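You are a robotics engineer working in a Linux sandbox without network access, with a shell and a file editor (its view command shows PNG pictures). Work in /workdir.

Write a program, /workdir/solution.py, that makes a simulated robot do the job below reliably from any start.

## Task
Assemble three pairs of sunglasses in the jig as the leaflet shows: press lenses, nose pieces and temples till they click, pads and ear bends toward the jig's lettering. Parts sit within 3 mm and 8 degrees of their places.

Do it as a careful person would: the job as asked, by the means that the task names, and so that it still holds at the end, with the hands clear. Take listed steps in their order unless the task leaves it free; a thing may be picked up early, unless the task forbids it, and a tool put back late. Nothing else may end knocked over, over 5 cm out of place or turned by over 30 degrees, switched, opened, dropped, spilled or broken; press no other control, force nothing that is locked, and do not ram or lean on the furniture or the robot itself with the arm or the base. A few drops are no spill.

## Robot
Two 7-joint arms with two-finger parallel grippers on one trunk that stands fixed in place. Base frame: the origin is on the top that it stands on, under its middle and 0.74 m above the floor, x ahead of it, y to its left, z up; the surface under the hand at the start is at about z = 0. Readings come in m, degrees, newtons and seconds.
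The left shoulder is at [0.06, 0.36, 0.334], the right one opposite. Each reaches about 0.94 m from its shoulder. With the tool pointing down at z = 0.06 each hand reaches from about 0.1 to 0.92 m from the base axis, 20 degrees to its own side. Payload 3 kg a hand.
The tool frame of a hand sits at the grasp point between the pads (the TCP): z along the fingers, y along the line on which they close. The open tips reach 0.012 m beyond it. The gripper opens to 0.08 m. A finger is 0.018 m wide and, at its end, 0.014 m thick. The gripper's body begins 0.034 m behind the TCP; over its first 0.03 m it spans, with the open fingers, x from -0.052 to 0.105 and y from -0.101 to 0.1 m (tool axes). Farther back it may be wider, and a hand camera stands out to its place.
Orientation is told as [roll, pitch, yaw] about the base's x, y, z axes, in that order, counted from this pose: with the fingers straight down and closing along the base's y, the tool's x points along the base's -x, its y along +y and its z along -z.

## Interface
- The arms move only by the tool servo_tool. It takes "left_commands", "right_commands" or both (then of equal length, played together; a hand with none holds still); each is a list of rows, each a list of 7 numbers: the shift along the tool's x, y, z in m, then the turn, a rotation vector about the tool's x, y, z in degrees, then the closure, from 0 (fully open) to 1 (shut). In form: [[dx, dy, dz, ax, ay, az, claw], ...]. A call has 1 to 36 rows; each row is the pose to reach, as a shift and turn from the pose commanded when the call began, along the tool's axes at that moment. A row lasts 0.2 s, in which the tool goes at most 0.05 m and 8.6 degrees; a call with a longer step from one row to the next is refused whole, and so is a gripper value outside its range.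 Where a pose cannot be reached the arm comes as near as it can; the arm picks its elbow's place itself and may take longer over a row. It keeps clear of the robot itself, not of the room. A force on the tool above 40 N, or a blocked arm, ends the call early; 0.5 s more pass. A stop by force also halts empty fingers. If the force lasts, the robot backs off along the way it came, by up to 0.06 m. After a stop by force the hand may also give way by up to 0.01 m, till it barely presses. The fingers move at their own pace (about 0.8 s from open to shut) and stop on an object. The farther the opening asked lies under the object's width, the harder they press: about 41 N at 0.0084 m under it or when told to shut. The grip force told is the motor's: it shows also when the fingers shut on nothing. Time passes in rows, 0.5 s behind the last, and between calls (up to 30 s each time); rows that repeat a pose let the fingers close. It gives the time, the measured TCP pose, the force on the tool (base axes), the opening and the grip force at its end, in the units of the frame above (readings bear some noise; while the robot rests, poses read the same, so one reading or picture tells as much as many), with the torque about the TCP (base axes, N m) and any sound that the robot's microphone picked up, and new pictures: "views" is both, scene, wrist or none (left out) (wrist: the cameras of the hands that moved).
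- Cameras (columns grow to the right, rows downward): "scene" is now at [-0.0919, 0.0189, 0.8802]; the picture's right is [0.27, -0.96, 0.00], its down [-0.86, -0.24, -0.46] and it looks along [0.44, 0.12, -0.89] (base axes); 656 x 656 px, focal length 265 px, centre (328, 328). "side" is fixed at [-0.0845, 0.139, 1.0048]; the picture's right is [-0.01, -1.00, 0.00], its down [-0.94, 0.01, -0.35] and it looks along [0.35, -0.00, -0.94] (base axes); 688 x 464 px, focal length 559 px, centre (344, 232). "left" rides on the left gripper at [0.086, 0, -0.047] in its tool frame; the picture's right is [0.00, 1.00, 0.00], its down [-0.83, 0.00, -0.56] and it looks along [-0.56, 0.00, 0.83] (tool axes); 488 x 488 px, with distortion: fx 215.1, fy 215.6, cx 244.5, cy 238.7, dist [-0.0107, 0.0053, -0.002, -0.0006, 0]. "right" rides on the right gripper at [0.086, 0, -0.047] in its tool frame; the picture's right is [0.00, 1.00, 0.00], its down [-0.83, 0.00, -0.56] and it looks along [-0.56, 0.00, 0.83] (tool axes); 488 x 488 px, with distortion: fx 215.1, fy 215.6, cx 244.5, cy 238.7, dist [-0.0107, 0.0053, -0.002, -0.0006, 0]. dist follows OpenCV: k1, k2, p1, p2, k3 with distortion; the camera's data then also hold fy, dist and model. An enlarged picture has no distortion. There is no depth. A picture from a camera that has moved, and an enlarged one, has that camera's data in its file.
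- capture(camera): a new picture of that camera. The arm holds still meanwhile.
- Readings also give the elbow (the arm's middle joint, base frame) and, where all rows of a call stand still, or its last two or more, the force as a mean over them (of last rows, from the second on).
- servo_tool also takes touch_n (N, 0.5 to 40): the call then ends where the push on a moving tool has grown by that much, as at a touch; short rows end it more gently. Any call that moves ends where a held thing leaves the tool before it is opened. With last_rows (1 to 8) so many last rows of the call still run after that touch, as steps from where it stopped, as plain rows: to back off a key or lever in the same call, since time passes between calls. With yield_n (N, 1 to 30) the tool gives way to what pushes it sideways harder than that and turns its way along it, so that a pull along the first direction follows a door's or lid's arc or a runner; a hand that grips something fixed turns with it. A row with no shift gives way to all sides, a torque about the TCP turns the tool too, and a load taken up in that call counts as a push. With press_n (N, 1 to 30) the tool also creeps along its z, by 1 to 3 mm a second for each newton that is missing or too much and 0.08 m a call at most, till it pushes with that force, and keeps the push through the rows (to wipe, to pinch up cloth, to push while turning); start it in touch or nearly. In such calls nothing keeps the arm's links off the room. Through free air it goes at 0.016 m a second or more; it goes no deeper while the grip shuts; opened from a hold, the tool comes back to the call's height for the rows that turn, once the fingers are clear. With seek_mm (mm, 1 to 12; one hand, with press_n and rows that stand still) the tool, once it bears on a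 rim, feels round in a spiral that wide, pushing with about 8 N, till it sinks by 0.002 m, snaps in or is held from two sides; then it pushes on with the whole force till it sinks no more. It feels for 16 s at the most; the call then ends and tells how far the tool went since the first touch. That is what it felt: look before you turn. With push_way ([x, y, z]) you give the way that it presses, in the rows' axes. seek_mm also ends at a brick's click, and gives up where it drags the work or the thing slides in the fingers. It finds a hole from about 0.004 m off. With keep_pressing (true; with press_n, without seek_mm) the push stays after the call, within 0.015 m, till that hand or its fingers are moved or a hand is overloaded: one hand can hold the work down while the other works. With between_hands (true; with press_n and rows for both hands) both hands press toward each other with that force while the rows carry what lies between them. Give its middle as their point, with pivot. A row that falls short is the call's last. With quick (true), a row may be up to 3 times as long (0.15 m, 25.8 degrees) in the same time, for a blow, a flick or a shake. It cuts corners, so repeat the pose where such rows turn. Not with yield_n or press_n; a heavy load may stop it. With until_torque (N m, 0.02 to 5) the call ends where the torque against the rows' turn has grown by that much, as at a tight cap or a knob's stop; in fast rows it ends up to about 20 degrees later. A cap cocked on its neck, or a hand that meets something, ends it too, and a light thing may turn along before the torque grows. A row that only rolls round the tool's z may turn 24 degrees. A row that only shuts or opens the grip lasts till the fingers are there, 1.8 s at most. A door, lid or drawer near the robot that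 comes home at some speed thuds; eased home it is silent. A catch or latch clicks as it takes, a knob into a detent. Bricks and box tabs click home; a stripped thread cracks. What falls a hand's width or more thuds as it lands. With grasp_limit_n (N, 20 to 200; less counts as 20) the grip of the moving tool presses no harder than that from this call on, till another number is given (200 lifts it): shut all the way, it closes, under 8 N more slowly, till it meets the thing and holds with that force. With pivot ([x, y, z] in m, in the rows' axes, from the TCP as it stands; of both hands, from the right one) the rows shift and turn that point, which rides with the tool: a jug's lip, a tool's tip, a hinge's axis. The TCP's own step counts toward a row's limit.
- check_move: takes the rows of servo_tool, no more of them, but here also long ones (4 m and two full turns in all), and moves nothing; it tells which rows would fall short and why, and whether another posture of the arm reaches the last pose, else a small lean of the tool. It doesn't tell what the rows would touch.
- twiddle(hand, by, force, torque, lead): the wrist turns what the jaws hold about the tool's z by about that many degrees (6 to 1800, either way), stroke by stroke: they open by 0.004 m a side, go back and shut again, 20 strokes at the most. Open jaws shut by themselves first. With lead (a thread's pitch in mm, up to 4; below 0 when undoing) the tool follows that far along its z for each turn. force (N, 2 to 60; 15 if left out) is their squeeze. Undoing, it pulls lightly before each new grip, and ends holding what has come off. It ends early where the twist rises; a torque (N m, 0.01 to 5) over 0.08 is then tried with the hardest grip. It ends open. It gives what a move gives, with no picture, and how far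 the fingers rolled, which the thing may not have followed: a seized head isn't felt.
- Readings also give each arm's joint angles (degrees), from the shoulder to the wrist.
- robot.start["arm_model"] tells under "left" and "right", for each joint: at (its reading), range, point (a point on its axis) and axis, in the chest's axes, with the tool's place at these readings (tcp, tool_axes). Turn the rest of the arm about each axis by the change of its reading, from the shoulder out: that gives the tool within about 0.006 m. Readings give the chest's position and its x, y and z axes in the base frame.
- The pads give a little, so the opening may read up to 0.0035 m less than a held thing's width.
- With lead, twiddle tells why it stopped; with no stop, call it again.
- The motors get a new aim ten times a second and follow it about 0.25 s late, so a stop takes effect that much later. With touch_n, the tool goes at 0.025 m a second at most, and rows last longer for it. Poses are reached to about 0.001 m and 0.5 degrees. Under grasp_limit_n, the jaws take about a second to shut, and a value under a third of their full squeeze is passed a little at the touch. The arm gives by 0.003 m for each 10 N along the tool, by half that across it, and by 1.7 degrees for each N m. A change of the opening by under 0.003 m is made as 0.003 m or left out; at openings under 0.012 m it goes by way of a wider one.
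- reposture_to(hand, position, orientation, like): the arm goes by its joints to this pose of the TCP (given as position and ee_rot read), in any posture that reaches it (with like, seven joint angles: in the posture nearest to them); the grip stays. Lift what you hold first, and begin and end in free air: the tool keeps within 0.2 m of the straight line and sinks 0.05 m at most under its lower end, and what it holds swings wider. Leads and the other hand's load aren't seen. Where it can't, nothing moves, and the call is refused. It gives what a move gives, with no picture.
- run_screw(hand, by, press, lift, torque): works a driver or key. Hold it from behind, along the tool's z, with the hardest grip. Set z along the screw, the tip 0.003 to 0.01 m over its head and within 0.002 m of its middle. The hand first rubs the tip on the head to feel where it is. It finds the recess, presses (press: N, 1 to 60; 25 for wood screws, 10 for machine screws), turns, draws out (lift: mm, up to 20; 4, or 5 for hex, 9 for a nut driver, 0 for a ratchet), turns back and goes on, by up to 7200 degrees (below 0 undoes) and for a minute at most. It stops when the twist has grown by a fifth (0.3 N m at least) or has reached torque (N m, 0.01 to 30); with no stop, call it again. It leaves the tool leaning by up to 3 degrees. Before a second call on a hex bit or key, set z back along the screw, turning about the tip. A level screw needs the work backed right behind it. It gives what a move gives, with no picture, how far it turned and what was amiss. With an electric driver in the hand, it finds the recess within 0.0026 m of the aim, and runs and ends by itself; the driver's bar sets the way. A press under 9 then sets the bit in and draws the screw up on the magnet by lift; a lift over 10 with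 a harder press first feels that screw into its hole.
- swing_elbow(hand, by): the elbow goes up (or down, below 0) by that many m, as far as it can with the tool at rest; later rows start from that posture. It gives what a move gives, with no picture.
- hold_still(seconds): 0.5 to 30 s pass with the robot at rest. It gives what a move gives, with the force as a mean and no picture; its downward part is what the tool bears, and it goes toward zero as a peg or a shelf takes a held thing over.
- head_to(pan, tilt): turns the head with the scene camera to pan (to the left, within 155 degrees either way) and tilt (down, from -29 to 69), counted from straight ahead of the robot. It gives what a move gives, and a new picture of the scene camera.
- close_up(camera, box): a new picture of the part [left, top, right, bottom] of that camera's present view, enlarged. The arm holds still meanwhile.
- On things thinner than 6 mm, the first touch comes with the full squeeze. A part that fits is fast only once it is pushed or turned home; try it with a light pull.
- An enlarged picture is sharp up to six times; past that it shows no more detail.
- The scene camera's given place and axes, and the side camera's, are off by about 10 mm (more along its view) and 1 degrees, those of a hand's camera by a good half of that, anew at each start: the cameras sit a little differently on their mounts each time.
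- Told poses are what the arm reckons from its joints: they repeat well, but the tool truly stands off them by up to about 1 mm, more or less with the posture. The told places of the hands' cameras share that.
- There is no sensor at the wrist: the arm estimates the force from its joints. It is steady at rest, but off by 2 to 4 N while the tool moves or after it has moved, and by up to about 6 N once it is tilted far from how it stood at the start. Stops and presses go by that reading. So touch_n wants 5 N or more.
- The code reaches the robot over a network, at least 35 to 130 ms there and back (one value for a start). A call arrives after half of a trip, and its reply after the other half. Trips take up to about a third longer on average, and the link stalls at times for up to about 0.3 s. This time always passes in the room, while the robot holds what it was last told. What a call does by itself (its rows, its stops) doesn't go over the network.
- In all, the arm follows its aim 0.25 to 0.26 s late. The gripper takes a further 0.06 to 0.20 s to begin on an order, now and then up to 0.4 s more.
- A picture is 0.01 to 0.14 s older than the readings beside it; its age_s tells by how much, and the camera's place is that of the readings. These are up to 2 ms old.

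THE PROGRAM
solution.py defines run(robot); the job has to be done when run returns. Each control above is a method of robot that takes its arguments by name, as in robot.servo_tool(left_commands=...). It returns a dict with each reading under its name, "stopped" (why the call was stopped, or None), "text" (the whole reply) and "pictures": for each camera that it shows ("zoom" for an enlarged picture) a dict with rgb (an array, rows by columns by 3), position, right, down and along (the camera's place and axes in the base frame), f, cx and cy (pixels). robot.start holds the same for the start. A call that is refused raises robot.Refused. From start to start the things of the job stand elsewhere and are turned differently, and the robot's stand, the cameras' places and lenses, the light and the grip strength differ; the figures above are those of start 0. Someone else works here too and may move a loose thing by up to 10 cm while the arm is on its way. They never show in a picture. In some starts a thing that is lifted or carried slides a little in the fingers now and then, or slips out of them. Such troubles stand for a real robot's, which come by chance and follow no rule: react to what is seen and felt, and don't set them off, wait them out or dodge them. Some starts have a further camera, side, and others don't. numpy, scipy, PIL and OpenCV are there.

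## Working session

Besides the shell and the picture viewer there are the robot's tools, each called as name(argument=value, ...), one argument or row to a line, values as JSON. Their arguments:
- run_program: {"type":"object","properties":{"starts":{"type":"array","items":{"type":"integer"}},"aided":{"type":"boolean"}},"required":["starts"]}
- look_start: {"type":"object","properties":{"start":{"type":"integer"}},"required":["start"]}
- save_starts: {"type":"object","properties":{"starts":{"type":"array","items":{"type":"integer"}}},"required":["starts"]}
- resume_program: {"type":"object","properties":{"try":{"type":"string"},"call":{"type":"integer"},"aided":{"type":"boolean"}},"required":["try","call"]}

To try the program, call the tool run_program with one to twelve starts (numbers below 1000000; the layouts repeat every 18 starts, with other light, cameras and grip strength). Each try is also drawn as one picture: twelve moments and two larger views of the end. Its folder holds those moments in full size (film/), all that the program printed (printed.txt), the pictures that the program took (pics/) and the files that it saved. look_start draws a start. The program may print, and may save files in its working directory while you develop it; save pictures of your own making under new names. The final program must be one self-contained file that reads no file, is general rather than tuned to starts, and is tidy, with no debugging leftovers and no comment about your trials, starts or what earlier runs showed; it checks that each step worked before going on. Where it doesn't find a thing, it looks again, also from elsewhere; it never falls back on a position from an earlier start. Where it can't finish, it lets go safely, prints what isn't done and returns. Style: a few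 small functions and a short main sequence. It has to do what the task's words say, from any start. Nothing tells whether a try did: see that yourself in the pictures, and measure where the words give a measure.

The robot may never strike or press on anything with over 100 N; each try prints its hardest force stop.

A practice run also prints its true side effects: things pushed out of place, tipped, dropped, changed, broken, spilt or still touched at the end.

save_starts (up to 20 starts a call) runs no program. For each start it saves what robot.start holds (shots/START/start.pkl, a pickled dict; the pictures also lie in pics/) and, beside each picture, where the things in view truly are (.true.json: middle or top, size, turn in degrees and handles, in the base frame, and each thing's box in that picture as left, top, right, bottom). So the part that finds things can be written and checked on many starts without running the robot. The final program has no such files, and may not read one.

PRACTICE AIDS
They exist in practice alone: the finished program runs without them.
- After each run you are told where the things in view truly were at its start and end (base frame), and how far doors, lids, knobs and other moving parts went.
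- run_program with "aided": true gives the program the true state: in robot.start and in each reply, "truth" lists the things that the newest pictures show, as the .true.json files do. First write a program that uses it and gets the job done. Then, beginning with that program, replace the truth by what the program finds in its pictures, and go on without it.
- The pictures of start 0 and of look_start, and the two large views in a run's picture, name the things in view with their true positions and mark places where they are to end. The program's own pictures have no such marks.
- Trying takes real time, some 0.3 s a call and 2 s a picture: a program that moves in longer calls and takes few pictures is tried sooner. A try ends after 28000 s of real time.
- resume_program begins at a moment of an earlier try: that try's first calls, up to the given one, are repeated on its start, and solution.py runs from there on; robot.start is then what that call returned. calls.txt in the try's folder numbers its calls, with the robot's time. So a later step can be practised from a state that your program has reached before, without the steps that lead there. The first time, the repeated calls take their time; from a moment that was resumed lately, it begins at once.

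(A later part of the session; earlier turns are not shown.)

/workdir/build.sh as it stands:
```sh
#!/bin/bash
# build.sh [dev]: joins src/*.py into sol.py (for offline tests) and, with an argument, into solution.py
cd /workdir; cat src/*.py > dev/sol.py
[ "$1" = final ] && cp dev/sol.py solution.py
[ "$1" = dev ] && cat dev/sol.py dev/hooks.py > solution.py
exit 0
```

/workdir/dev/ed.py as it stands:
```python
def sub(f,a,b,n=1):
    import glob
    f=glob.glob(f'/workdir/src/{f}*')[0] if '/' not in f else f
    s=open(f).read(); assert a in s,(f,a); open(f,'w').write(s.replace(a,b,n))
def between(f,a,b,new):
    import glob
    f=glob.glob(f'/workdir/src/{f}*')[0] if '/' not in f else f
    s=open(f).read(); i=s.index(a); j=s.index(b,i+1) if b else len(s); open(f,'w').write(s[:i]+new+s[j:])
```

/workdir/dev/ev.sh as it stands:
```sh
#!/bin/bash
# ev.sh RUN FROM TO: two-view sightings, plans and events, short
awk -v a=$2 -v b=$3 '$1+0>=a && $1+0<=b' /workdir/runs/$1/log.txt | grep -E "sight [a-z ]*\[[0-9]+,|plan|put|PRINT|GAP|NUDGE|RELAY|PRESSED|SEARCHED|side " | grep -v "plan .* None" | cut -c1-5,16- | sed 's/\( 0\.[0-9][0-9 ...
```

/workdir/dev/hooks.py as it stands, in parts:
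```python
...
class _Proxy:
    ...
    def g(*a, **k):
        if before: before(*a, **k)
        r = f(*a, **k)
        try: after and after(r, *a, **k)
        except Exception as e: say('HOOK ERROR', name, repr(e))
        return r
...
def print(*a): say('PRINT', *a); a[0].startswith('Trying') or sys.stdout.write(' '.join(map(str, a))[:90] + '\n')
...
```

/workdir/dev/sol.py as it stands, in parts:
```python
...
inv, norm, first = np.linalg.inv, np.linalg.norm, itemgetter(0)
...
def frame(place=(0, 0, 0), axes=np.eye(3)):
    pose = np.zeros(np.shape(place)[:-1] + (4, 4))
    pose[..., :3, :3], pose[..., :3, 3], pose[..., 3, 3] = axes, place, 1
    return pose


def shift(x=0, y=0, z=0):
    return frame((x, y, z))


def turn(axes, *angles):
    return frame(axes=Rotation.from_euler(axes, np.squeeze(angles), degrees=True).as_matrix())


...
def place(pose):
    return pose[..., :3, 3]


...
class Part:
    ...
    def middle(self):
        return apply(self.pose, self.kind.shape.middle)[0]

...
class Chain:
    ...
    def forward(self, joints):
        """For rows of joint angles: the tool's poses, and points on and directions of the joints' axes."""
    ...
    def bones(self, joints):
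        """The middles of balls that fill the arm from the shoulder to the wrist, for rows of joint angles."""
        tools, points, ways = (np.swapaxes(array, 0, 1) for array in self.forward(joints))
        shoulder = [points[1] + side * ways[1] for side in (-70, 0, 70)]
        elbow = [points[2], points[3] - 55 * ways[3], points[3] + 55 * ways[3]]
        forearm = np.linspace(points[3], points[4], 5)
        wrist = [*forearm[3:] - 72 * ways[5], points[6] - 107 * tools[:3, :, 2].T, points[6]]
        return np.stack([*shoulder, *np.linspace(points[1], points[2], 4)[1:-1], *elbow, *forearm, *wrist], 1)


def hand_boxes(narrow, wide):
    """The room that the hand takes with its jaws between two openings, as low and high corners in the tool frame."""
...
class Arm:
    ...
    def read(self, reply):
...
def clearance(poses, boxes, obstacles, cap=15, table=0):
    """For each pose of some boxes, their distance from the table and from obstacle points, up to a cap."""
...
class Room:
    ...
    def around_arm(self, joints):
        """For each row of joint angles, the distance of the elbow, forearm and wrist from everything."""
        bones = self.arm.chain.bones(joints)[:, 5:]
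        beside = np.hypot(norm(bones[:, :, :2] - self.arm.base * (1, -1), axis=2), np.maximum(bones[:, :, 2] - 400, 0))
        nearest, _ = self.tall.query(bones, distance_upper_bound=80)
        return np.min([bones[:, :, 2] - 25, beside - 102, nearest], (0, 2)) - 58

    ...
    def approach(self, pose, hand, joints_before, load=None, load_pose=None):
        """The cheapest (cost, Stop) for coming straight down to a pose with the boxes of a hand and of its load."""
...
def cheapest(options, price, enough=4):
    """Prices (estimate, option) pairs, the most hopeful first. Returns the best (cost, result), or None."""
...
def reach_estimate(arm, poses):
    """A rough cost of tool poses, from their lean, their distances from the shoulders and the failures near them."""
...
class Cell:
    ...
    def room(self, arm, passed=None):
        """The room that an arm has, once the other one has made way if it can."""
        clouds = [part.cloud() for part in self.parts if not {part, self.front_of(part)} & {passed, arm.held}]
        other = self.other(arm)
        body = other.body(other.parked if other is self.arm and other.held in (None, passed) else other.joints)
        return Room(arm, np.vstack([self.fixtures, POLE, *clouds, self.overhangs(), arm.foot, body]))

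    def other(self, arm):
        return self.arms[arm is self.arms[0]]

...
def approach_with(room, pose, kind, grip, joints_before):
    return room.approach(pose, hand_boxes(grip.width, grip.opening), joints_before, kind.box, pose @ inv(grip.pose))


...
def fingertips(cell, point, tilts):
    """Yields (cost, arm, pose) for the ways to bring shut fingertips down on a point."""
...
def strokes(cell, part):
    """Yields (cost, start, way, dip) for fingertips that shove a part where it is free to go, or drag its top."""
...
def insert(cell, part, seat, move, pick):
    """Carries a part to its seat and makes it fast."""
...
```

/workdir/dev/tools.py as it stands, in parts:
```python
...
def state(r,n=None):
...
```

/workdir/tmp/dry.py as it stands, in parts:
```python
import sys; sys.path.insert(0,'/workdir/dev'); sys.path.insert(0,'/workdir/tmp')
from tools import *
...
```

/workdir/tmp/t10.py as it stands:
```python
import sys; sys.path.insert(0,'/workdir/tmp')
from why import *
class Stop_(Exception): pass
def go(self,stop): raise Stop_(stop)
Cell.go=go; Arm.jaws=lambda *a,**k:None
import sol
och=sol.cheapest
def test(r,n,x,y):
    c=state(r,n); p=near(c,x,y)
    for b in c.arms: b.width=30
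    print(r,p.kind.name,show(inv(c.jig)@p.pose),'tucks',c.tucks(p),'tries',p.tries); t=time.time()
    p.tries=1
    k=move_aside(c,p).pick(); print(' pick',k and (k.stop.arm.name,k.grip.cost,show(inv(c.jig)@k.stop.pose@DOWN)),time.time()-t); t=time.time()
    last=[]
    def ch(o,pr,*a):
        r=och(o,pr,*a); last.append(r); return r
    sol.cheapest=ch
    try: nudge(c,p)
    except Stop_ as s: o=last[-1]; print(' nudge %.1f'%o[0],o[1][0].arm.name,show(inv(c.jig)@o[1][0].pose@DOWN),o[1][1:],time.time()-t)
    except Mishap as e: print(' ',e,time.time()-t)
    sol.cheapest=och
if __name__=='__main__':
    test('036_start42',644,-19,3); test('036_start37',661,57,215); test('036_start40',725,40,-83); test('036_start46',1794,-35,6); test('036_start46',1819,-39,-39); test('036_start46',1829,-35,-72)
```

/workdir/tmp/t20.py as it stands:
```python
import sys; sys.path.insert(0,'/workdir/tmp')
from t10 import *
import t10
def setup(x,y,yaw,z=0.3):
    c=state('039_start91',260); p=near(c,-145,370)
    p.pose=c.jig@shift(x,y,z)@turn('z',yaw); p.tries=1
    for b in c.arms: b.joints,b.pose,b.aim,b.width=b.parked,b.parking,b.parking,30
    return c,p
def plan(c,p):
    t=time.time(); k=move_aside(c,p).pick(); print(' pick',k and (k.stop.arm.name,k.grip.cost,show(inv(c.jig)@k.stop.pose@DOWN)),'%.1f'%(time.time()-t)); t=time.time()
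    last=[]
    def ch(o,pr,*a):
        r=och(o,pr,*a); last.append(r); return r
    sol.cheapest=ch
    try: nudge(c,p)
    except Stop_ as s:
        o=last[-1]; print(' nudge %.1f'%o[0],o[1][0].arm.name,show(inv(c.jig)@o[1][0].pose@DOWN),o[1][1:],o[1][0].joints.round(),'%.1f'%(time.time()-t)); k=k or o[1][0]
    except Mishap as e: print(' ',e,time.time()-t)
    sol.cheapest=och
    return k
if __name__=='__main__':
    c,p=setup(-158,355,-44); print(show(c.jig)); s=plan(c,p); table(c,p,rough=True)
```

```bash
cd /workdir; bash dev/ev.sh 045_start37 120 400 | cut -c1-120; awk '$1>=196 && $1<=222' runs/045_start37/log.txt | grep -v "pic\|fit" | cut -c1-230
```

```text
 125 sight N [41, 42] 0.25 [176 -182 4][55 -43 -150] 
 142 sight black front [49, 50] 0.41 [33 7 14][2 -10 21] 
 150 SEARCHED missing []
 150 plan red temple right cost 0 open 22 pick [-100 344 118][-0 -6 90]
 160  goal [-250 -185 5][0 -60 -135]
 168 GAP red temple -1.7
 172 plan red temple right cost 0 open 22 pick [-60 344 118][-0 -6 90]
 181  goal [-290 105 5][-0 -60 135]
 190 GAP red temple -1.8
 203 sight cream front [61, 62] 0.46 [-138 355 4][0 -9 -4 ] 
 203 plan cream front right cost 0 open 52 pick [-139 355 16][-0 -0 176]
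 205 the right arm was stopped on its way.
 219 sight cream front [63, 64] 0.43 [-138 355 2][0 -9 -3] 
 219 plan cream front right cost 0 open 52 pick [-140 355 17 ][-0 -1 176]
 221 the right arm was stopped on its way.
 235 sight cream front [65, 66] 0.45 [-138 355 3][0 -9 -3] 
 235 plan cream front right cost 0 open 52 pick [-140 355 17 ][-0 -0 176]
 250 a cream front slipped out of the fingers.
 259 sight cream front [69, 70] 0.41 [-133 362 3][-0 -10 -44] 
 259 SEARCHED missing []
 267 sight black front [71, 72] 0.37 [33 7 15 ][2 -9 21] 
 267 plan black front left cost 0 open 52 pick [31 5 28][2 -9 21]
 275  goal [72 -0 13][0 0 -0]
 281 GAP black front -0.4
 290 sight black front [76, 77] 0.36 [72 0 11][-0 -0 0] 
 297 sight red front [78, 79] 0.46 [-160 99 -0][-0 0 -169] 
 297 plan red front right cost 0 open 52 pick [-160 99 12][0 -0 10]
 306  goal [0 0 13][0 0 -0]
 314 GAP red front 1.9
 325 sight red front [83, 84] 0.43 [-0 0 12][-0 0 -0] 
 333 sight cream front [85, 86] 0.48 [-134 362 2][0 -10 -44] 
 333 plan cream front right cost 2 open 52 pick [-135 362 18][0 29 -44]
 344 the fingers missed a cream front.
 350 sight cream front [88, 89] 0.51 [-133 361 3][0 -11 -44] 
 350 plan cream front right cost 4 open 15 pick [-119 365 19 ][-7 11 -6]
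 359 the fingers missed a cream front.
 379 sight cream front [95, 96] 0.34 [-133 361 4 ][-0 -10 -43] 
 379 plan cream front right cost 4 open 15 pick [-154 320 20][10 -16 -159]
 389  goal [-72 0 13][-0 0 -0]
 196   384  128    . repos r  [307.8 299.2 155. ] [  0  34 -45] F [-2  0  0] w0.0 q[64 36  1 97 47 46 76]  
 198   386  128    . repos r  [268.5 346.8 157.6] [25 14 32] F [-2  0  2] w0.0 q[63 43  7 83 29 53 22]  
 199   388  128    . repos r  [246.6 379.  160.6] [ 18 -10  97] F [-1  1  1] w0.0 q[ 63  50  12  70  12  60 -34]  
 200   390  128    . repos r  [245.7 400.8 159.2] [  0 -10 164] F [ 0 -1  0] w0.0 q[ 65  58  16  56  -4  67 -89]  
 201   390  128    REFUSED reposture_to it found no way there; nothing moved {'like': array([  67.4,   65. ,   18. ,   42.6,  -16.9,   74.2, -145.1]), 'position': array([0.3, 0.4, 0.2])}
 202   397  128    . servo r  [267.  412.1 160.9] [   0    0 -135] F [1 1 1] w0.0   
 203   397  131   sight cream front [61, 62] 0.46 0.45 0.45 0.45 0.45 0.44 0.34 0.33 0.33 0.32 [-138.1  355.5    4.1][ 0.2 -9.6 -4. ] 
 204   397  132    REFUSED reposture_to it found no way there; nothing moved {'like': array([ 64.8,  53. ,  18.3,  71.1, -16.6,  58.3, -91.1]), 'position': array([0.2, 0.4, 0.1])}
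 205   403  132    . servo r  [258.8 411.1 156.8] [   0   -1 -134] F [-1 -1  2] w0.0  the right forearm leant on something, up to 31 N STOP row 2 (right hand): the arm was blocked (forearm on the other arm); the commanded pose is 
 205   403  132 PRINT Trying again: the right arm was stopped on its way.
 206   404  132    . servo r  [258.7 411.3 176. ] [   0   -1 -134] F [0 2 1] w0.0   
 206   404  132 WORK cream front cream (-72, 0, 13)
 207   404  132    REFUSED reposture_to it found no way there; nothing moved {'like': array([ 64.6,  54.5,  20.8,  61.4, -18.5,  67.4, -99.8]), 'position': array([0.2, 0.4, 0.2])}
 208   409  132    . servo r  [243.6 407.6 174.6] [   0    0 -150] F [1 1 0] w0.0  right hand out of reach, approached as far as the arm can: row 15 (row 15: the arm would meet the other arm; short by 0.003 m and 4.0 degrees) 
 209   412  132    . repos r  [251.6 356.5 220.5] [  4 -20 177] F [ 1 -1  2] w0.0 q[ 40  69  68  56 -40  88 -90]  
 210   413  132    . repos r  [303.5 297.5 263.6] [ 30 -30 126] F [ 0 -2  2] w0.0 q[ 28  56  54  67  -2  85 -64]  
 211   413  132    REFUSED reposture_to it found no way there; nothing moved {'like': array([ 66.2,  42.4,   9.8,  81.9,  -7.9,  56.4, -57. ]), 'position': array([0.3, 0.3, 0.2])}
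 212   415  132    . repos r  [259.8 321.4 173.7] [ 17 -12 132] F [0 0 1] w0.0 q[ 47  50  32  74  -5  71 -60]  
 213   415  132    REFUSED reposture_to it found no way there; nothing moved {'like': array([ 66.2,  42.4,   9.8,  81.9,  -7.9,  56.4, -57. ]), 'position': array([0.3, 0.3, 0.2])}
 214   422  132    . servo r  [262.3 336.  161.1] [  0   0 135] F [-2  0  1] w0.0   
 216   424  133    . repos r  [270.  383.3 162.4] [  0  -1 180] F [ 0 -1  1] w0.0 q[ 61  55  22  61 -19  67 -98]  
 217   424  133    REFUSED reposture_to it found no way there; nothing moved {'like': array([  67.4,   65. ,   18. ,   42.6,  -16.9,   74.3, -145. ]), 'position': array([0.3, 0.4, 0.2])}
 218   430  133    . servo r  [265.9 412.3 161.3] [   0    0 -135] F [0 1 2] w0.0   
 219   430  136   sight cream front [63, 64] 0.43 0.42 0.42 0.41 0.36 0.36 0.28 0.27 0.26 0.26 [-138.7  355.2    2.9][ 0.2 -9.  -3.9] 
 220   430  136    REFUSED reposture_to it found no way there; nothing moved {'like': array([ 64.7,  53. ,  18.4,  71. , -15.9,  58.4, -91.7]), 'position': array([0.2, 0.4, 0.1])}
 221   436  136    . servo r  [257.9 411.4 157.2] [   0   -1 -134] F [ 1  0 -1] w0.0  the right forearm leant on something, up to 32 N STOP row 2 (right hand): the arm was blocked (forearm on the other arm); the commanded pose is 
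 221   436  136 PRINT Trying again: the right arm was stopped on its way.
 222   438  136    . servo r  [258.  410.8 176.9] [   0   -1 -134] F [0 0 1] w0.0   
 222   438  136 WORK cream front cream (-72, 0, 13)
```

```bash
cd /workdir; grep -c "leant\|was blocked" runs/0[34]*/log.txt | grep -v ":0"; grep -h "leant\|was blocked" runs/03[6-9]*/log.txt runs/04*/log.txt | sed 's/.*F \[/F [/' | cut -c1-220; echo; grep -c "stopped on its way" runs/043*/printed.txt; echo; grep -h "would meet\|out of reach" runs/03[7-9]*/log.txt runs/04*/log.txt | wc -l;  grep -h "REFUSED" runs/03[7-9]*/log.txt runs/04*/log.txt | wc -l; ls runs/03[7-9]*/log.txt runs/04*/log.txt | wc -l
```

```text
runs/030_start37/log.txt:8
runs/033_start37/log.txt:1
runs/037_start67/log.txt:3
runs/045_start37/log.txt:2
F [-2  2  0] w80.0   STOP row 5 (left hand): the arm was blocked (arm near the robot's body); the commanded pose is now the measured one
F [-2  2  0] w80.0   STOP row 1 (left hand): the arm was blocked (arm near the robot's body); the commanded pose is now the measured one
F [-2  2  0] w80.0   STOP row 1 (left hand): the arm was blocked (arm near the robot's body); the commanded pose is now the measured one
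F [-1 -1  2] w0.0  the right forearm leant on something, up to 31 N STOP row 2 (right hand): the arm was blocked (forearm on the other arm); the commanded pose is now the measured one
F [ 1  0 -1] w0.0  the right forearm leant on something, up to 32 N STOP row 2 (right hand): the arm was blocked (forearm on the other arm); the commanded pose is now the measured one

runs/043_start104/printed.txt:0
runs/043_start105/printed.txt:0
runs/043_start106/printed.txt:0
runs/043_start107/printed.txt:0
runs/043_start108/printed.txt:0
runs/043_start109/printed.txt:0
runs/043_start110/printed.txt:0
runs/043_start111/printed.txt:0
runs/043_start112/printed.txt:0
runs/043_start113/printed.txt:0
runs/043_start114/printed.txt:0
runs/043_start115/printed.txt:0

83
188
45
```

```bash
cd /workdir; grep -H "would meet\|out of reach" runs/03[7-9]*/log.txt runs/04*/log.txt | sed 's/runs.//; s/.log.txt//; s/F \[.*approached as far as the arm can//' | cut -c1-200 | head -50
```

```text
037_start39: 174   375  140    . servo r  [172.4 193.   69.9] [ 4  7 30] : row 21 (row 21: the arm would meet the robot's body; short by 0.004 m and 3.0 degrees) 
037_start39: 195   422  144    . servo r  [185.2 204.9  83.1] [   0    0 -166] : row 29 (row 29: the arm would meet the robot's body; short by 0.003 m and 1.0 degrees) 
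037_start39: 200   434  144    . servo r  [181.7 203.8  81.1] [   0    0 -168] : row 30 (row 30: the arm would meet the robot's body; short by 0.004 m and 4.0 degrees) 
037_start39: 202   436  145    . servo r  [181.7 203.8  81.1] [   0    0 -168] : row 2 (row 2: the arm would meet the robot's body; short by 0.002 m and 4.0 degrees) 
037_start39: 203   437  145    . servo r {'touch_n': 8} [181.7 203.8  79.8] [   0    0 -168] : row 2 (row 2: the arm would meet the robot's body; short by 0.007 m and 1.0 degrees) 
037_start39: 204   438  145    . servo r {'touch_n': 6} [181.7 203.8  79.8] [   0    0 -168] : row 2 (row 2: the arm would meet the robot's body; short by 0.003 m and 0.0 degrees) 
037_start59: 472   924  222    . servo l  [ 258.  -340.2   72.7] [ 20  38 123] : row 22 (row 22: the arm would meet the robot's body; short by 0.002 m and 5.0 degrees) 
037_start59: 480   944  223    . servo l  [ 255.4 -335.9   73.1] [  9  44 104] : row 28 (row 28: the arm would meet the robot's body; short by 0.005 m and 5.0 degrees) 
037_start59: 488   965  223    . servo l  [ 256.  -336.2   73.1] [  8  44 103] : row 28 (row 28: the arm would meet the robot's body; short by 0.005 m and 4.0 degrees) 
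037_start59: 519  1029  241    . servo l  [ 257.3 -339.4  101.4] [ 20  39 122] : row 22 (row 22: the arm would meet the robot's body; short by 0.002 m and 3.0 degrees) 
037_start59: 524  1040  241    . servo l  [ 253.7 -333.2  107.6] [ 0 44 91] : row 29 (row 29: the arm would meet the robot's body; short by 0.005 m and 1.0 degrees) 
037_start59: 529  1051  241    . servo l  [ 254.4 -333.1  107.5] [ 0 44 91] : row 29 (row 29: the arm would meet the robot's body; short by 0.005 m and 1.0 degrees) 
037_start65: 674  1304  249    . servo l  [ 176.1 -277.4   81. ] [   1  -19 -130] : row 14 (row 14: the arm would meet the robot's body; short by 0.003 m and 1.0 degrees) 
037_start65: 681  1322  249    . servo l  [ 178.9 -288.8   63.5] [   0  -23 -119] : row 29 (row 29: the arm would meet the robot's body; short by 0.004 m and 0.0 degrees) 
037_start65: 688  1337  249    . servo l  [ 178.4 -288.7   62.6] [   0  -23 -119] : row 29 (row 29: the arm would meet the robot's body; short by 0.003 m and 0.0 degrees) 
037_start65: 697  1359  256    . servo l  [ 172.8 -279.5   75.4] [   0  -21 -138] : row 20 (row 20: the arm would meet the robot's body; short by 0.004 m and 1.0 degrees) 
037_start65: 700  1362  256    . servo l  [ 172.8 -279.5   75.5] [   0  -21 -138] : row 10 (row 10: the arm would meet the robot's body; short by 0.002 m and 3.0 degrees) 
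037_start65: 703  1365  256    . servo l  [ 172.8 -279.5   75.4] [   0  -21 -138] : row 10 (row 10: the arm would meet the robot's body; short by 0.002 m and 3.0 degrees) 
037_start65: 755  1465  272    . servo l  [ 200.7 -255.5   70.9] [-21  -2 -82] : row 22 (row 22: the arm would meet the robot's body; short by 0.001 m and 4.0 degrees) 
037_start65: 757  1467  272    . servo l  [ 200.8 -255.6   71.1] [-21  -2 -82] : row 2 (row 2: the arm would meet the robot's body; short by 0.003 m and 3.0 degrees) 
037_start65: 759  1468  272    . servo l  [ 200.8 -255.6   71. ] [-21  -2 -82] : row 2 (row 2: the arm would meet the robot's body; short by 0.004 m and 3.0 degrees) 
038_start81: 454   872  161    . servo l  [ 255.4 -332.2   71.2] [ 23  36 128] : row 20 (row 20: the arm would meet the robot's body; short by 0.002 m and 4.0 degrees) 
038_start81: 462   893  161    . servo l  [ 253.1 -327.    70.7] [ 10  43 107] : row 27 (row 27: the arm would meet the robot's body; short by 0.005 m and 5.0 degrees) 
038_start81: 470   913  161    . servo l  [ 252.8 -327.7   70.8] [ 10  43 107] : row 27 (row 27: the arm would meet the robot's body; short by 0.005 m and 5.0 degrees) 
038_start81: 478   932  166    . servo l  [ 249.5 -322.2   70.1] [ 2 22 86] : row 28 (row 28: the arm would meet the robot's body; short by 0.003 m and 2.0 degrees) 
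038_start81: 481   940  166    . servo l  [ 240.4 -312.9   86.5] [ 0 22 81] : row 26 (row 26: the arm would meet the robot's body; short by 0.005 m and 1.0 degrees) 
038_start81: 484   947  166    . servo l  [ 240.4 -313.4   86.2] [ 0 22 81] : row 26 (row 26: the arm would meet the robot's body; short by 0.004 m and 1.0 degrees) 
038_start82: 325   660  143    . servo r  [247.4 294.3  72.2] [ -2  18 -98] : row 28 (row 28: the arm would meet the robot's body; short by 0.004 m and 4.0 degrees) 
038_start82: 332   676  143    . servo r  [251.6 298.9  69.6] [  -3   15 -103] : row 25 (row 25: the arm would meet the robot's body; short by 0.002 m and 3.0 degrees) 
038_start82: 339   692  143    . servo r  [250.4 299.   69.2] [  -3   15 -104] : row 25 (row 25: the arm would meet the robot's body; short by 0.003 m and 4.0 degrees) 
039_start100: 373   812  297    . servo r {'touch_n': 8} [244.8 301.4  75.7] [  0 -20  90] : row 1 (row 1: the arm would meet the robot's body; short by 0.004 m and 0.0 degrees) 
039_start100: 374   813  297    . servo r {'touch_n': 6} [244.8 301.4  75.7] [  0 -20  90] : row 3 (row 3: the arm would meet the robot's body; short by 0.004 m and 0.0 degrees) 
039_start100: 378   815  297    . servo r {'touch_n': 8} [244.8 301.4  75.7] [  0 -20  90] : row 1 (row 1: the arm would meet the robot's body; short by 0.004 m and 0.0 degrees) 
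039_start100: 379   816  297    . servo r {'touch_n': 6} [244.8 301.4  75.7] [  0 -20  90] : row 3 (row 3: the arm would meet the robot's body; short by 0.004 m and 0.0 degrees) 
039_start100: 383   819  298    . servo r {'touch_n': 8} [244.8 301.4  75.7] [  0 -20  90] : row 1 (row 1: the arm would meet the robot's body; short by 0.004 m and 0.0 degrees) 
039_start100: 384   820  298    . servo r {'touch_n': 6} [244.8 301.4  75.7] [  0 -20  90] : row 3 (row 3: the arm would meet the robot's body; short by 0.004 m and 0.0 degrees) 
039_start100: 385   821  298    . servo r  [244.6 301.3  81.4] [  0 -20  90] : row 2 (row 2: the arm would meet the robot's body; short by 0.007 m and 0.0 degrees) 
039_start100: 415   882  305    . servo r  [236.2 272.   69.6] [  -9   14 -117] : row 23 (row 23: the arm would meet the robot's body; short by 0.006 m and 5.0 degrees) 
039_start100: 422   899  305    . servo r  [246.5 293.9  73.1] [ -2  18 -97] : row 29 (row 29: the arm would meet the robot's body; short by 0.006 m and 4.0 degrees) 
039_start100: 429   917  305    . servo r  [246.7 293.5  73.1] [ -2  18 -97] : row 29 (row 29: the arm would meet the robot's body; short by 0.005 m and 4.0 degrees) 
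039_start100: 432   920  306    . servo r  [246.3 293.2  93. ] [ -2  18 -98] : row 2 (row 2: the arm would meet the robot's body; short by 0.007 m and 4.0 degrees) 
039_start77: 432   850  188    . servo l  [ 253.2 -331.2   55.1] [ 18  24 122] : row 18 (row 18: the arm would meet the robot's body; short by 0.003 m and 5.0 degrees) 
039_start77: 441   871  189    . servo l  [ 252.3 -327.4   58.8] [  9  30 101] : row 24 (row 24: the arm would meet the robot's body; short by 0.005 m and 5.0 degrees) 
039_start77: 450   893  189    . servo l  [ 252.4 -326.8   58.2] [ 10  29 103] : row 23 (row 23: the arm would meet the robot's body; short by 0.004 m and 4.0 degrees) 
039_start83: 693  1358  311    . servo l  [ 172.7 -282.    51.3] [  -3  -23 -112] : row 27 (row 27: the arm would meet the robot's body; short by 0.004 m and 3.0 degrees) 
039_start83: 700  1373  312    . servo l  [ 178.7 -288.7   62. ] [   0  -23 -119] : row 30 (row 30: the arm would meet the robot's body; short by 0.015 m and 1.0 degrees) 
039_start83: 707  1390  312    . servo l  [ 177.1 -288.1   61.1] [   0  -24 -119] : row 30 (row 30: the arm would meet the robot's body; short by 0.014 m and 1.0 degrees) 
039_start83: 722  1420  318    . servo l  [ 166.6 -288.2   91. ] [   0  -24 -150] : row 8 (row 8: the arm would meet the robot's body; short by 0.003 m and 0.0 degrees) 
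039_start83: 727  1434  318    . servo l  [ 172.8 -285.6   51.1] [  -3  -23 -144] : row 29 (row 29: the arm would meet the robot's body; short by 0.004 m and 3.0 degrees) 
039_start83: 732  1447  318    . servo l  [ 173.  -286.1   51.3] [  -3  -23 -144] : row 29 (row 29: the arm would meet the robot's body; short by 0.004 m and 3.0 degrees) 
```

```bash
cd /workdir; cat > tmp/t26.py <<'E'
import sys; sys.path.insert(0,'/workdir/tmp')
from why import *
import re
c=state('045_start37',206); a=c.arms[1]; print(a.joints, place(a.pose)); room=c.room(a)
Q=np.array([a.joints,[67.4,65,18,42.6,-16.9,74.2,-145.1],[64.8,53,18.3,71.1,-16.6,58.3,-91.1],[65,58,16,56,-4,67,-89],[61,55,22,61,-19,67,-98]])
print(room.around_arm(Q)); b=a.chain.bones(Q)[:,5:]
print(np.hypot(norm(b[:,:,:2]-a.base*(1,-1),axis=2),np.maximum(b[:,:,2]-400,0)).round()); print(b[0].round()); print(room.tall.query(b)[0].round())
print(c.arms[0].parked, c.arms[0].chain.bones(c.arms[0].parked[None])[0].round())
# how near do the used postures come in ordinary runs
vals=[]
for d in glob.glob('/workdir/runs/03[89]*/log.txt'):
    for h,arm in zip('lr',c.arms):
        q=np.array([[float(v) for v in m.split()] for m in re.findall(r'repos %s .*q\[([^\]]*)\]'%h,open(d).read())])
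        if len(q):
            b=arm.chain.bones(q)[:,5:]; o=c.other(arm); sh=o.chain.bones(o.parked[None])[0][:5]
            v=norm(b[:,:,None]-sh,axis=-1).min((1,2)); vals.append((v.min().round(),d.split('/')[-2],h,int((v<170).sum())))
print(sorted(vals)[:14]); sh=c.arms[0].chain.bones(c.arms[0].parked[None])[0][:5]; print(norm(a.chain.bones(Q)[:,5:,None]-sh,axis=-1).min((1,2)))
E
python tmp/t26.py
```

```text
[  62.9   66.6   31.7   40.8  -29.1   78.5 -142.5] [258.8 411.1 176.8]
[16.7   4.78  6.93 18.12 51.57]
[[484. 455. 411. 431. 346. 270. 214. 194. 278. 266. 208. 207.]
 [473. 454. 405. 427. 343. 268. 212. 194. 278. 266. 213. 213.]
 [518. 479. 435. 454. 367. 287. 219. 175. 276. 244. 168. 167.]
 [501. 473. 421. 445. 362. 288. 233. 210. 299. 281. 227. 211.]
 [522. 487. 437. 459. 375. 299. 240. 212. 303. 283. 216. 215.]]
[[ 192. -102.  459.]
 [ 213.  -68.  368.]
 [ 119.  -46.  422.]
 [ 166.  -57.  395.]
 [ 187.   39.  392.]
 [ 209.  134.  390.]
 [ 230.  230.  387.]
 [ 251.  326.  385.]
 [ 301.  222.  387.]
 [ 323.  318.  384.]
 [ 261.  413.  384.]
 [ 260.  412.  277.]]
[[162. 170.  75. 122. 137. 154. 122. 112. 192. 184. 127. 125.]
 [139. 167.  63. 115. 132. 149. 118. 112. 189. 184. 131. 131.]
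 [154. 179.  74. 127. 124. 162. 111.  93. 175. 163.  86.  85.]
 [151. 183.  76. 130. 141. 172. 135. 128. 204. 199. 145. 129.]
 [170. 194.  89. 142. 146. 186. 143. 131. 212. 202. 134. 133.]]
[  0.   -31.07  -0.    91.78   0.01 119.3   -0.  ] [[  60.  290.  334.]
 [  60.  360.  334.]
 [  60.  430.  334.]
 [   6.  360.  424.]
 [ -49.  360.  514.]
 [-103.  360.  605.]
 [ -32.  305.  647.]
 [ -32.  415.  647.]
 [ -32.  360.  647.]
 [  41.  360.  712.]
 [ 115.  360.  777.]
 [ 188.  360.  842.]
 [ 262.  360.  907.]
 [ 188.  288.  842.]
 [ 262.  288.  907.]
 [ 350.  360.  907.]
 [ 350.  360.  800.]]
[(np.float64(131.0), '039_start77', 'l', 14), (np.float64(133.0), '039_start86', 'l', 4), (np.float64(135.0), '039_start95', 'l', 11), (np.float64(138.0), '038_start81', 'l', 10), (np.float64(143.0), '038_start87', 'l', 4), (np.float64(143.0), '039_start88', 'l', 6), (np.float64(145.0), '038_start79', 'l', 4), (np.float64(146.0), '038_start74', 'l', 5), (np.float64(146.0), '039_start99', 'l', 9), (np.float64(147.0), '038_start84', 'l', 8), (np.float64(148.0), '038_start75', 'l', 3), (np.float64(148.0), '039_start89', 'l', 5), (np.float64(150.0), '039_start83', 'l', 7), (np.float64(151.0), '038_start79', 'r', 1)]
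[187.9  183.07 159.34 201.18 206.16]
```

```bash
cd /workdir; awk '$1<=222' runs/045_start37/log.txt | grep "\. \(repos\|servo\) l" | tail -3 | cut -c1-170; awk '$1>=204 && $1<=205' runs/045_start37/log.txt | cut -c1-400; ls runs/045_start37/film; grep -h "leant\|was blocked" runs/030_start37/log.txt runs/033_start37/log.txt | cut -c1-260 | head -9
```

```text
 118   242   92    . repos l  [ 452.  -167.1  137.1] [  0   0 180] F [-2  0  0] w80.1 q[  53   32    0  102    0   46 -127]  
 120   245   92    . repos l  [565.  106.4 472. ] [  0   0 -90] F [-2 -1  0] w80.1 q[ 27   1  -1  97   0  82 -63]  
 121   247   92    . repos l  [349.9 360.3 699.7] [0 0 0] F [-1  0  1] w80.1 q[  0 -31   0  92   0 119   0]  
 204   397  132    REFUSED reposture_to it found no way there; nothing moved {'like': array([ 64.8,  53. ,  18.3,  71.1, -16.6,  58.3, -91.1]), 'position': array([0.2, 0.4, 0.1])}
 205   403  132    . servo r  [258.8 411.1 156.8] [   0   -1 -134] F [-1 -1  2] w0.0  the right forearm leant on something, up to 31 N STOP row 2 (right hand): the arm was blocked (forearm on the other arm); the commanded pose is now the measured one
 205   403  132 PRINT Trying again: the right arm was stopped on its way.
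00_0s.png
01_40s.png
02_88s.png
03_130s.png
04_196s.png
05_324s.png
06_447s.png
07_681s.png
08_798s.png
09_931s.png
10_1150s.png
11_1340s.png
 149   298  103    . servo l {'touch_n': 6} [236.  443.7  39.6] [  8 -10 -95] F [-2 -1  0] w24.0  the left forearm leant on something, up to 17 N STOP  4 (left hand): the arm was blocked (forearm on something outside); the commanded pose is now the measured on
 150   301  103    . servo l  [236.  444.  112.1] [  8 -10 -95] F [-1 -1 -2] w24.0  the left forearm leant on something, up to 7 N 
 183   373  119    . repos l  [197.3 524.8 101.6] [-1 -8 93] F [-3 -1 -1] w12.4 q[-101   -2   64  163  162  -13 -106] the left forearm leant on something, up to 68 N | hardest press of base, trunk or arm so far: 49 N | stopped (left hand): the arm was blocked;
 184   374  119    . servo l  [197.8 524.5 102.1] [-1 -8 93] F [-2  0  0] w12.4  the left forearm leant on something, up to 14 N | hardest press of base, trunk or arm so far: 49 N STOP stopped in row 2 (left hand): the arm was blocked; the commanded pose is no
 185   375  119    . servo l  [198.3 523.2 103.3] [-1 -8 93] F [-2  0 -1] w12.4  the left forearm leant on something, up to 26 N | hardest press of base, trunk or arm so far: 49 N STOP  2 (left hand): the arm was blocked (forearm on something outside); the com
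 186   377  119    . repos l  [236.5 442.4  63.6] [-9 10 85] F [-2  1 -1] w12.4 q[-103   20   75  165  141  -10  -85] the left forearm leant on something, up to 5 N | hardest press of base, trunk or arm so far: 49 N 
 241   484  130    . repos l  [329.8 458.7 169. ] [-19   7  80] F [0 1 0] w0.2 q[-129   33  110  156  142  -26  -86] the left forearm leant on something, up to 52 N | hardest press of base, trunk or arm so far: 52 N | stopped (left hand): the arm was blocked (
 383   779  211    . servo l {'touch_n': 6} [242.  445.9  41.2] [  9 -10 -99] F [-1 -1  1] w24.5  the left forearm leant on something, up to 41 N | hardest press of base, trunk or arm so far: 52 N STOP  3 (left hand): the arm was blocked (forearm on something 
 151   333  134    . servo l {'touch_n': 6} [237.6 442.4  24.2] [  5 -10 -95] F [0 0 1] w24.0  the left forearm leant on something, up to 45 N | hardest press of base, trunk or arm so far: 45 N STOP 16 (left hand): the arm was blocked (forearm on something out
```

```bash
cd /workdir; cat > tmp/t27.py <<'E'
import sys; sys.path.insert(0,'/workdir/tmp')
from why import *
c=state('045_start37',206)
for a in c.arms:
    T,P,W=a.chain.forward(a.parked[None]); print(a.name,a.parked.round()); print(np.c_[P[0].round(),W[0].round(1)]); print(a.chain.bones(a.parked[None])[0][-4:].round())
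E
python tmp/t27.py
```

```text
left [  0. -31.  -0.  92.   0. 119.  -0.]
[[  60.   360.   334.     0.     0.    -1. ]
 [  60.   360.   334.     0.     1.     0. ]
 [-103.   360.   605.     0.5    0.    -0.9]
 [ -32.   360.   647.     0.     1.    -0. ]
 [ 262.   360.   907.    -0.9    0.    -0.5]
 [ 262.   360.   907.     0.     1.     0. ]
 [ 350.   360.   800.     0.     0.     1. ]]
[[188. 288. 842.]
 [262. 288. 907.]
 [350. 360. 907.]
 [350. 360. 800.]]
right [ -0. -31.  -0.  92.   0. 119.  -0.]
[[  60.  -360.   334.     0.     0.     1. ]
 [  60.  -360.   334.     0.     1.     0. ]
 [-103.  -360.   605.    -0.5    0.     0.9]
 [ -32.  -360.   647.     0.     1.     0. ]
 [ 262.  -360.   907.     0.9   -0.     0.5]
 [ 262.  -360.   907.     0.     1.     0. ]
 [ 350.  -360.   800.    -0.    -0.    -1. ]]
[[ 188. -432.  842.]
 [ 262. -432.  907.]
 [ 350. -360.  907.]
 [ 350. -360.  800.]]
```

```bash
cd /workdir; python - <<'E'
import cv2,numpy as np
ims=[cv2.imread(f'runs/045_start37/film/{n}.png') for n in ('00_0s','06_447s')]
print([i.shape for i in ims]); cv2.imwrite('tmp/a.png',np.hstack([cv2.resize(i,(700,700)) for i in ims]))
E
```

```text
[(400, 640, 3), (400, 640, 3)]
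```

View /workdir/tmp/a.png

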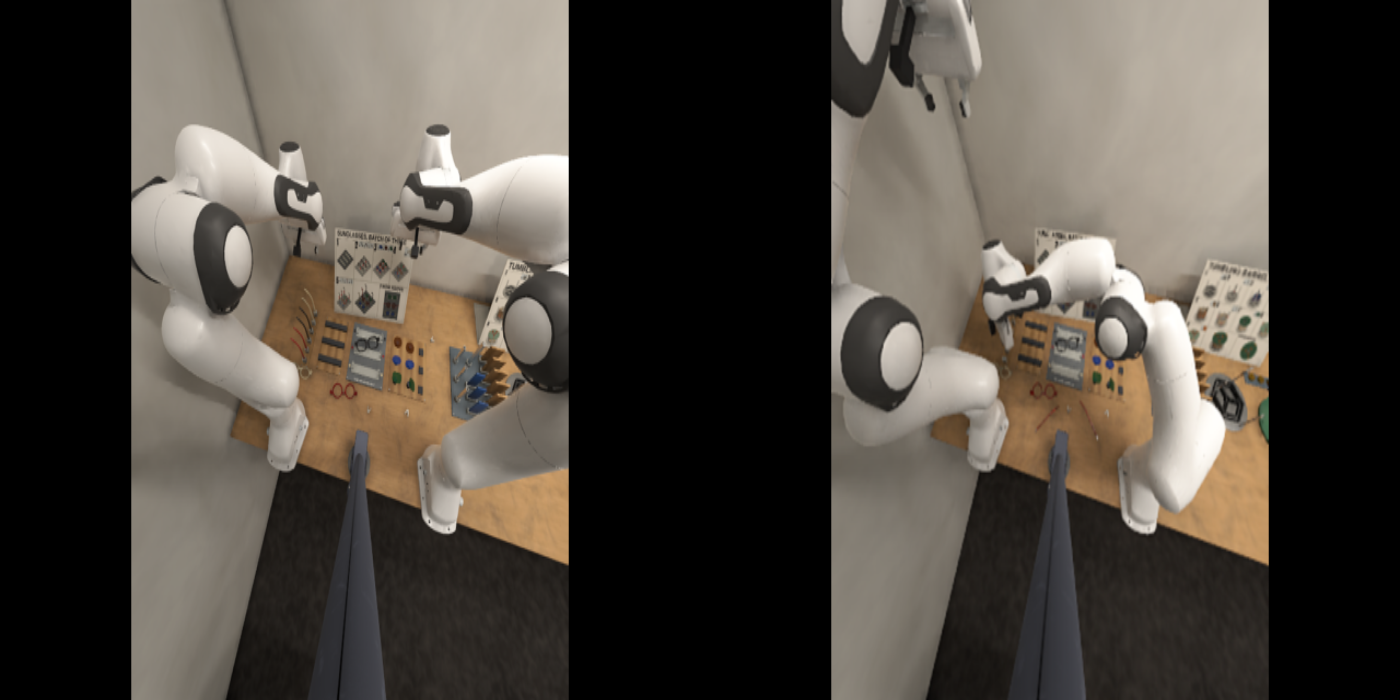

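```bash
cd /workdir; python - <<'E'
import sys; sys.path.insert(0,'/workdir/dev')
from ed import *
sub('50','''        wrist = [*forearm[3:] - 72 * ways[5], points[6] - 107 * tools[:3, :, 2].T, points[6]]
''','''        bulge = forearm[3:] + 72 * np.sign(self.axes[0, 2]) * ways[5]      # the two arms mirror each other
        wrist = [*bulge, points[6] - 107 * tools[:3, :, 2].T, points[6]]
''')
E
./build.sh dev; python tmp/t26.py 2>&1 | sed -n '2p;$p'; python tmp/t26.py | tail -2 | head -1 | sed 's/np.float64//g'; sed -n 1,40p tmp/dry.py
```

```text
[-37.6  -37.78 -50.23 -21.24 -19.04]
[123.47 115.58  87.74 139.08 138.27]
[((127.0), '038_start82', 'r', 16), ((128.0), '039_start100', 'r', 18), ((130.0), '039_start88', 'r', 3), ((131.0), '038_start87', 'r', 6), ((131.0), '039_start77', 'l', 14), ((131.0), '039_start85', 'r', 6), ((132.0), '039_start83', 'r', 5), ((133.0), '039_start86', 'l', 4), ((135.0), '039_start89', 'r', 8), ((135.0), '039_start95', 'l', 11), ((136.0), '039_start91', 'r', 8), ((138.0), '038_start81', 'l', 10), ((138.0), '039_start103', 'r', 3), ((138.0), '039_start96', 'r', 6)]
import sys; sys.path.insert(0,'/workdir/dev'); sys.path.insert(0,'/workdir/tmp')
from tools import *
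from why import first_state
R={}
for d in sorted(glob.glob('runs/02[45]_*')+glob.glob('runs/030_*')):
    if glob.glob(d+'/s/*.pkl'): R[int(d.split('start')[1])%18]=d.split('/')[1]
out=[]
def go(c,stop):
    if c.arm and stop.arm is not c.arm: c.arm.joints,c.arm.pose,c.arm.aim=c.arm.parked,c.arm.parking,c.arm.parking
    c.arm=stop.arm
    if not find_route(c.room(stop.arm),stop.joints): out.append('NOROUTE'); stop.arm.failures.append(stop.pose); raise Mishap('no way')
    a=stop.arm; a.joints,a.pose,a.aim=stop.joints,stop.hover,stop.hover
    if a.held: a.held.pose=a.pose@inv(a.grip.pose)
Cell.go=go; Cell.park=lambda c,a:None; Cell.search=lambda *a:None
def jaws(a,w,**k): a.width=w
Arm.jaws=jaws; Arm.rise=lambda *a:None
def lower(a,g): a.pose=a.aim=g; return 0
Arm.lower=lower
def glide(a,g,*b,**k): a.pose=a.aim=g; out.append('NUDGE')
Arm.glide=glide; Arm.press=lambda a:True
sol.measure=lambda *a:None
def take(c,p,k):
    c.go(k.stop); a=c.arm; a.held,a.grip,a.width=p,k.grip,k.grip.width; p.pose=a.pose@inv(k.grip.pose)
    out.append('%s%s%.1f'%(a.name[0].upper(),'r' if k.grip.rough else '',k.grip.cost))
sol.take=take
def set_on(c,way,gap):
    c.go(way.stop); c.arm.held.pose=way.goal; c.arm.snapped=True
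    if gap==8: 
        p=c.arm.held; out.append('aside:%s->%s'%(p.kind.name,p.middle().round().astype(int)[:2]))
        p.pose=min(p.kind.rests,key=lambda r:angle(r[2,:3],p.pose[2,:3])) if False else p.pose
    return way.stop
sol.set_on=set_on
def let_go(a,stop): a.held=None
sol.let_go=let_go
def hand_over(c,second):
    g,t=meeting(c,second); p=c.arm.held; c.go(g); c.arm.held=None; c.arm.joints=c.arm.parked; c.arm=t.arm; a=t.arm
    a.held,a.grip,a.width,a.joints,a.pose=p,second,second.width,t.joints,t.pose; out.append('RELAY')
sol.hand_over=hand_over
def make_fast(c,p,seat): p.pose,p.seat=seat_pose(c,seat),seat
sol.make_fast=make_fast
```

```bash
cd /workdir; sed -n 40,70p tmp/dry.py; grep -q check_fronts tmp/dry.py || sed -i 's/^sol.make_fast=make_fast/sol.make_fast=make_fast; sol.check_fronts=lambda c:None/' tmp/dry.py; (timeout 560 python tmp/dry.py 0 1 2 3 4 5 6 7 8 > tmp/dryA.txt 2>&1 &  timeout 560 python tmp/dry.py 9 10 11 12 13 14 15 16 17 > tmp/dryB.txt 2>&1; wait); cat tmp/dryA.txt tmp/dryB.txt | cut -c1-330
```

```text
sol.make_fast=make_fast
_w=sol.work_on
def work_on(c,seat):
    if out.count('NUDGE')+sum(o[0]=='[' for o in out)>5: raise KeyboardInterrupt
    t=time.time(); out.append('| '+seat.kind.name.replace(' ','_'))
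    try: _w(c,seat)
    finally:
        if time.time()-t>8: out.append('(%.0fs)'%(time.time()-t))
sol.work_on=work_on
sol.print=lambda s: out.append('['+s[14:60]+']')
def dry(c,steps=STEPS):
    out.clear(); T0=time.time()
    for p in c.parts:
        p.may_have_tumbled=False
        if not p.stands() and not p.seat: gap=c.heights(p.cloud()).min(); p.pose=shift(z=-max(gap,-15)*(gap<2.5))@p.pose
    try:
        sol.check_fronts=lambda c:None; miss=c.missing(); sol.STEPS=[[s for s in seats if s.kind not in miss] for seats in steps]; assemble(c)
    except (Mishap,KeyboardInterrupt) as m: out.append('STOPPED '+str(m))
    import re
    return '%.0fs '%(time.time()-T0)+re.sub(r'\| \w+ [LR][012]\.\d (?=\||$)','',' '.join(out)+' ')
if __name__=='__main__':
    for L in map(int,sys.argv[1:]):
        c=first_state(R[L]); print(L,R[L],dry(c),flush=True)
0 030_start36 16s | nose_piece Lr3.6 aside:nose piece->[200 -40] 
1 030_start37 48s | cream_front NUDGE (11s) | cream_front NUDGE (9s) | cream_front NUDGE | cream_front NUDGE (10s) | cream_front NUDGE | cream_front NUDGE STOPPED  
2 030_start38 21s | cream_front Lr3.9 aside:nose piece->[199 -61] | black_front L1.5 aside:nose piece->[198  59] 
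3 030_start39 10s 
4 030_start40 18s | cream_front L0.0 aside:red front->[160  40] | red_front L2.0 aside:nose piece->[200 -80] 
5 030_start41 27s | green_lens Lr9.3 aside:green lens->[150  59] | nose_piece Rr4.0 aside:nose piece->[150 -20] 
6 030_start42 39s | green_lens R3.2 | green_lens R3.2 | nose_piece Rr4.3 aside:nose piece->[152  32] | nose_piece Lr3.3 aside:nose piece->[152 -91] | nose_piece Lr4.1 aside:nose piece->[ 470 -169] 
7 030_start43 10s | black_front R4.0 
8 030_start44 22s | black_front L0.0 aside:nose piece->[200  60] | nose_piece Rr3.4 aside:nose piece->[199 -60] 
9 030_start45 18s | cream_front L0.0 aside:nose piece->[150  20] | green_lens Lr4.4 aside:green lens->[ 150 -133] 
10 024_start28 27s | black_front L0.2 aside:nose piece->[150 -71] | nose_piece Rr3.7 aside:nose piece->[ 430 -110] 
11 030_start47 34s | cream_front L0.2 aside:red front->[160 -50] | red_front R0.2 aside:nose piece->[200  70] | blue_lens Rr10.1 RELAY (8s) | nose_piece Rr3.3 aside:nose piece->[200 -50] | nose_piece Lr4.4 aside:nose piece->[200 -50] 
12 025_start12 44s | cream_front NOROUTE [no way.] | cream_front NOROUTE (9s) [no way.] | cream_front R4.0 | black_front R0.2 aside:nose piece->[200 -60] | nose_piece Rr3.9 aside:nose piece->[200  60] (8s) 
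13 025_start31 60s | cream_front R0.0 aside:red front->[160 -40] | cream_front R0.0 aside:nose piece->[200  80] | nose_piece NUDGE (32s) | nose_piece Rr4.2 aside:nose piece->[202 -39] | nose_piece Rr3.6 aside:nose piece->[201  79] 
14 025_start14 16s | cream_front R0.0 aside:nose piece->[200 -39] 
15 025_start33 14s 
16 030_start52 32s | blue_lens Rr9.7 aside:blue lens->[200 -50] | nose_piece Lr4.8 aside:nose piece->[200 -50] | nose_piece Lr4.8 aside:nose piece->[200  32] | nose_piece Rr4.1 aside:nose piece->[200 -50] (8s) | nose_piece Rr3.6 aside:nose piece->[200 -50] 
17 025_start35 40s | cream_front L4.5 (14s) | red_front L1.5 aside:nose piece->[199  59] | red_front L0.0 aside:nose piece->[200 -61] | nose_piece Lr3.6 aside:nose piece->[ 200 -141] 
```

```bash
cd /workdir; cat > tmp/t28.py <<'E'
import sys; sys.path.insert(0,'/workdir/tmp')
from t20 import *
c,p=setup(-138.3,355.2,-4); p.pose=c.jig@shift(-138.3,355.2,2.8)@turn('xyz',0,-9,-3.8); p.tries=1
room,hand=cache(c.room),hand_boxes(0,0); others=room(c.arm,p).points; others=others[norm(others-p.middle(),axis=1)<300]
def price(arm, pose, way, dip):
    poses = frame(np.linspace(0, way, 8)) @ shift(z=-dip / 2) @ pose
    if clearance(poses, hand[5:], others, 1).min() > .5 and clearance(poses, hand[:5], others, 1).min() > .5:
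        offer = room(arm).approach(pose, hand, arm.joints)
        return offer and room(arm, p).approach(poses[-1], hand, arm.joints) and (offer[0], (offer[1], way, dip))
best={}
t=time.time()
for cost,start,way,dip in strokes(c,p):
    o=cheapest([(cost+m,(a,T,way,dip)) for m,a,T in fingertips(c,start,range(-45,46,15))],price,1)
    k=(tuple(way.round()[:2]),dip)
    if o and o[0]<best.get(k,(99,))[0]: best[k]=(o[0],o[1][0].arm.name,(start-place(c.jig)).round())
print(time.time()-t)
def pickable(way):
    pose=shift(*way)@p.pose; t=time.time()
    r=[(a.name[0],g.cost) for a in c.arms for g in p.kind.grips if reach_estimate(a,pose@g.pose)<np.inf and approach_with(room(a,p),pose@g.pose,p.kind,g,a.joints)]
    return len(r),sorted(r,key=lambda x:x[1])[:1],round(time.time()-t,1)
for k,v in sorted(best.items(),key=lambda kv:kv[1][0]): print([int(x) for x in k[0]],k[1],'%.1f'%v[0],*v[1:],pickable((*(.85*np.array(k[0])),0)))
E
python tmp/t28.py
```

```text
39.160783529281616
[-23, 9] 0 27.4 right [-117.  271.   15.] (0, [], 0.4)
[-4, 25] 0 28.3 right [-126.  266.   10.] (0, [], 0.8)
[8, 44] 0 30.4 right [-134.  266.   15.] (5, [('l', 3.75)], 1.3)
[3, -20] 4 30.6 right [-131.  283.   18.] (1, [('r', 4.5)], 0.7)
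[-11, -64] 4 30.7 right [-144.  284.   18.] (20, [('l', 3.75)], 0.8)
[-20, -35] 4 31.7 right [-143.  289.   18.] (2, [('r', 4.5)], 0.3)
[4, 25] 0 32.9 right [-146.  267.   10.] (0, [], 0.9)
[-7, -39] 4 33.0 right [-144.  284.   18.] (6, [('l', 4.25)], 0.5)
[-31, -26] 4 33.5 right [-143.  294.   18.] (0, [], 0.2)
[-12, 22] 0 34.2 right [-119.  270.   10.] (0, [], 0.6)
[-38, -14] 4 34.9 right [-143.  294.   18.] (0, [], 0.2)
[-19, 16] 0 35.7 right [-116.  273.   10.] (0, [], 0.5)
[-19, -7] 4 36.8 right [-143.  294.   18.] (0, [], 0.3)
[-10, -17] 4 37.1 right [-143.  289.   18.] (0, [], 0.4)
[-15, -13] 4 37.2 right [-143.  294.   18.] (0, [], 0.4)
[-3, -20] 4 37.9 right [-144.  284.   18.] (1, [('r', 4.5)], 0.5)
```

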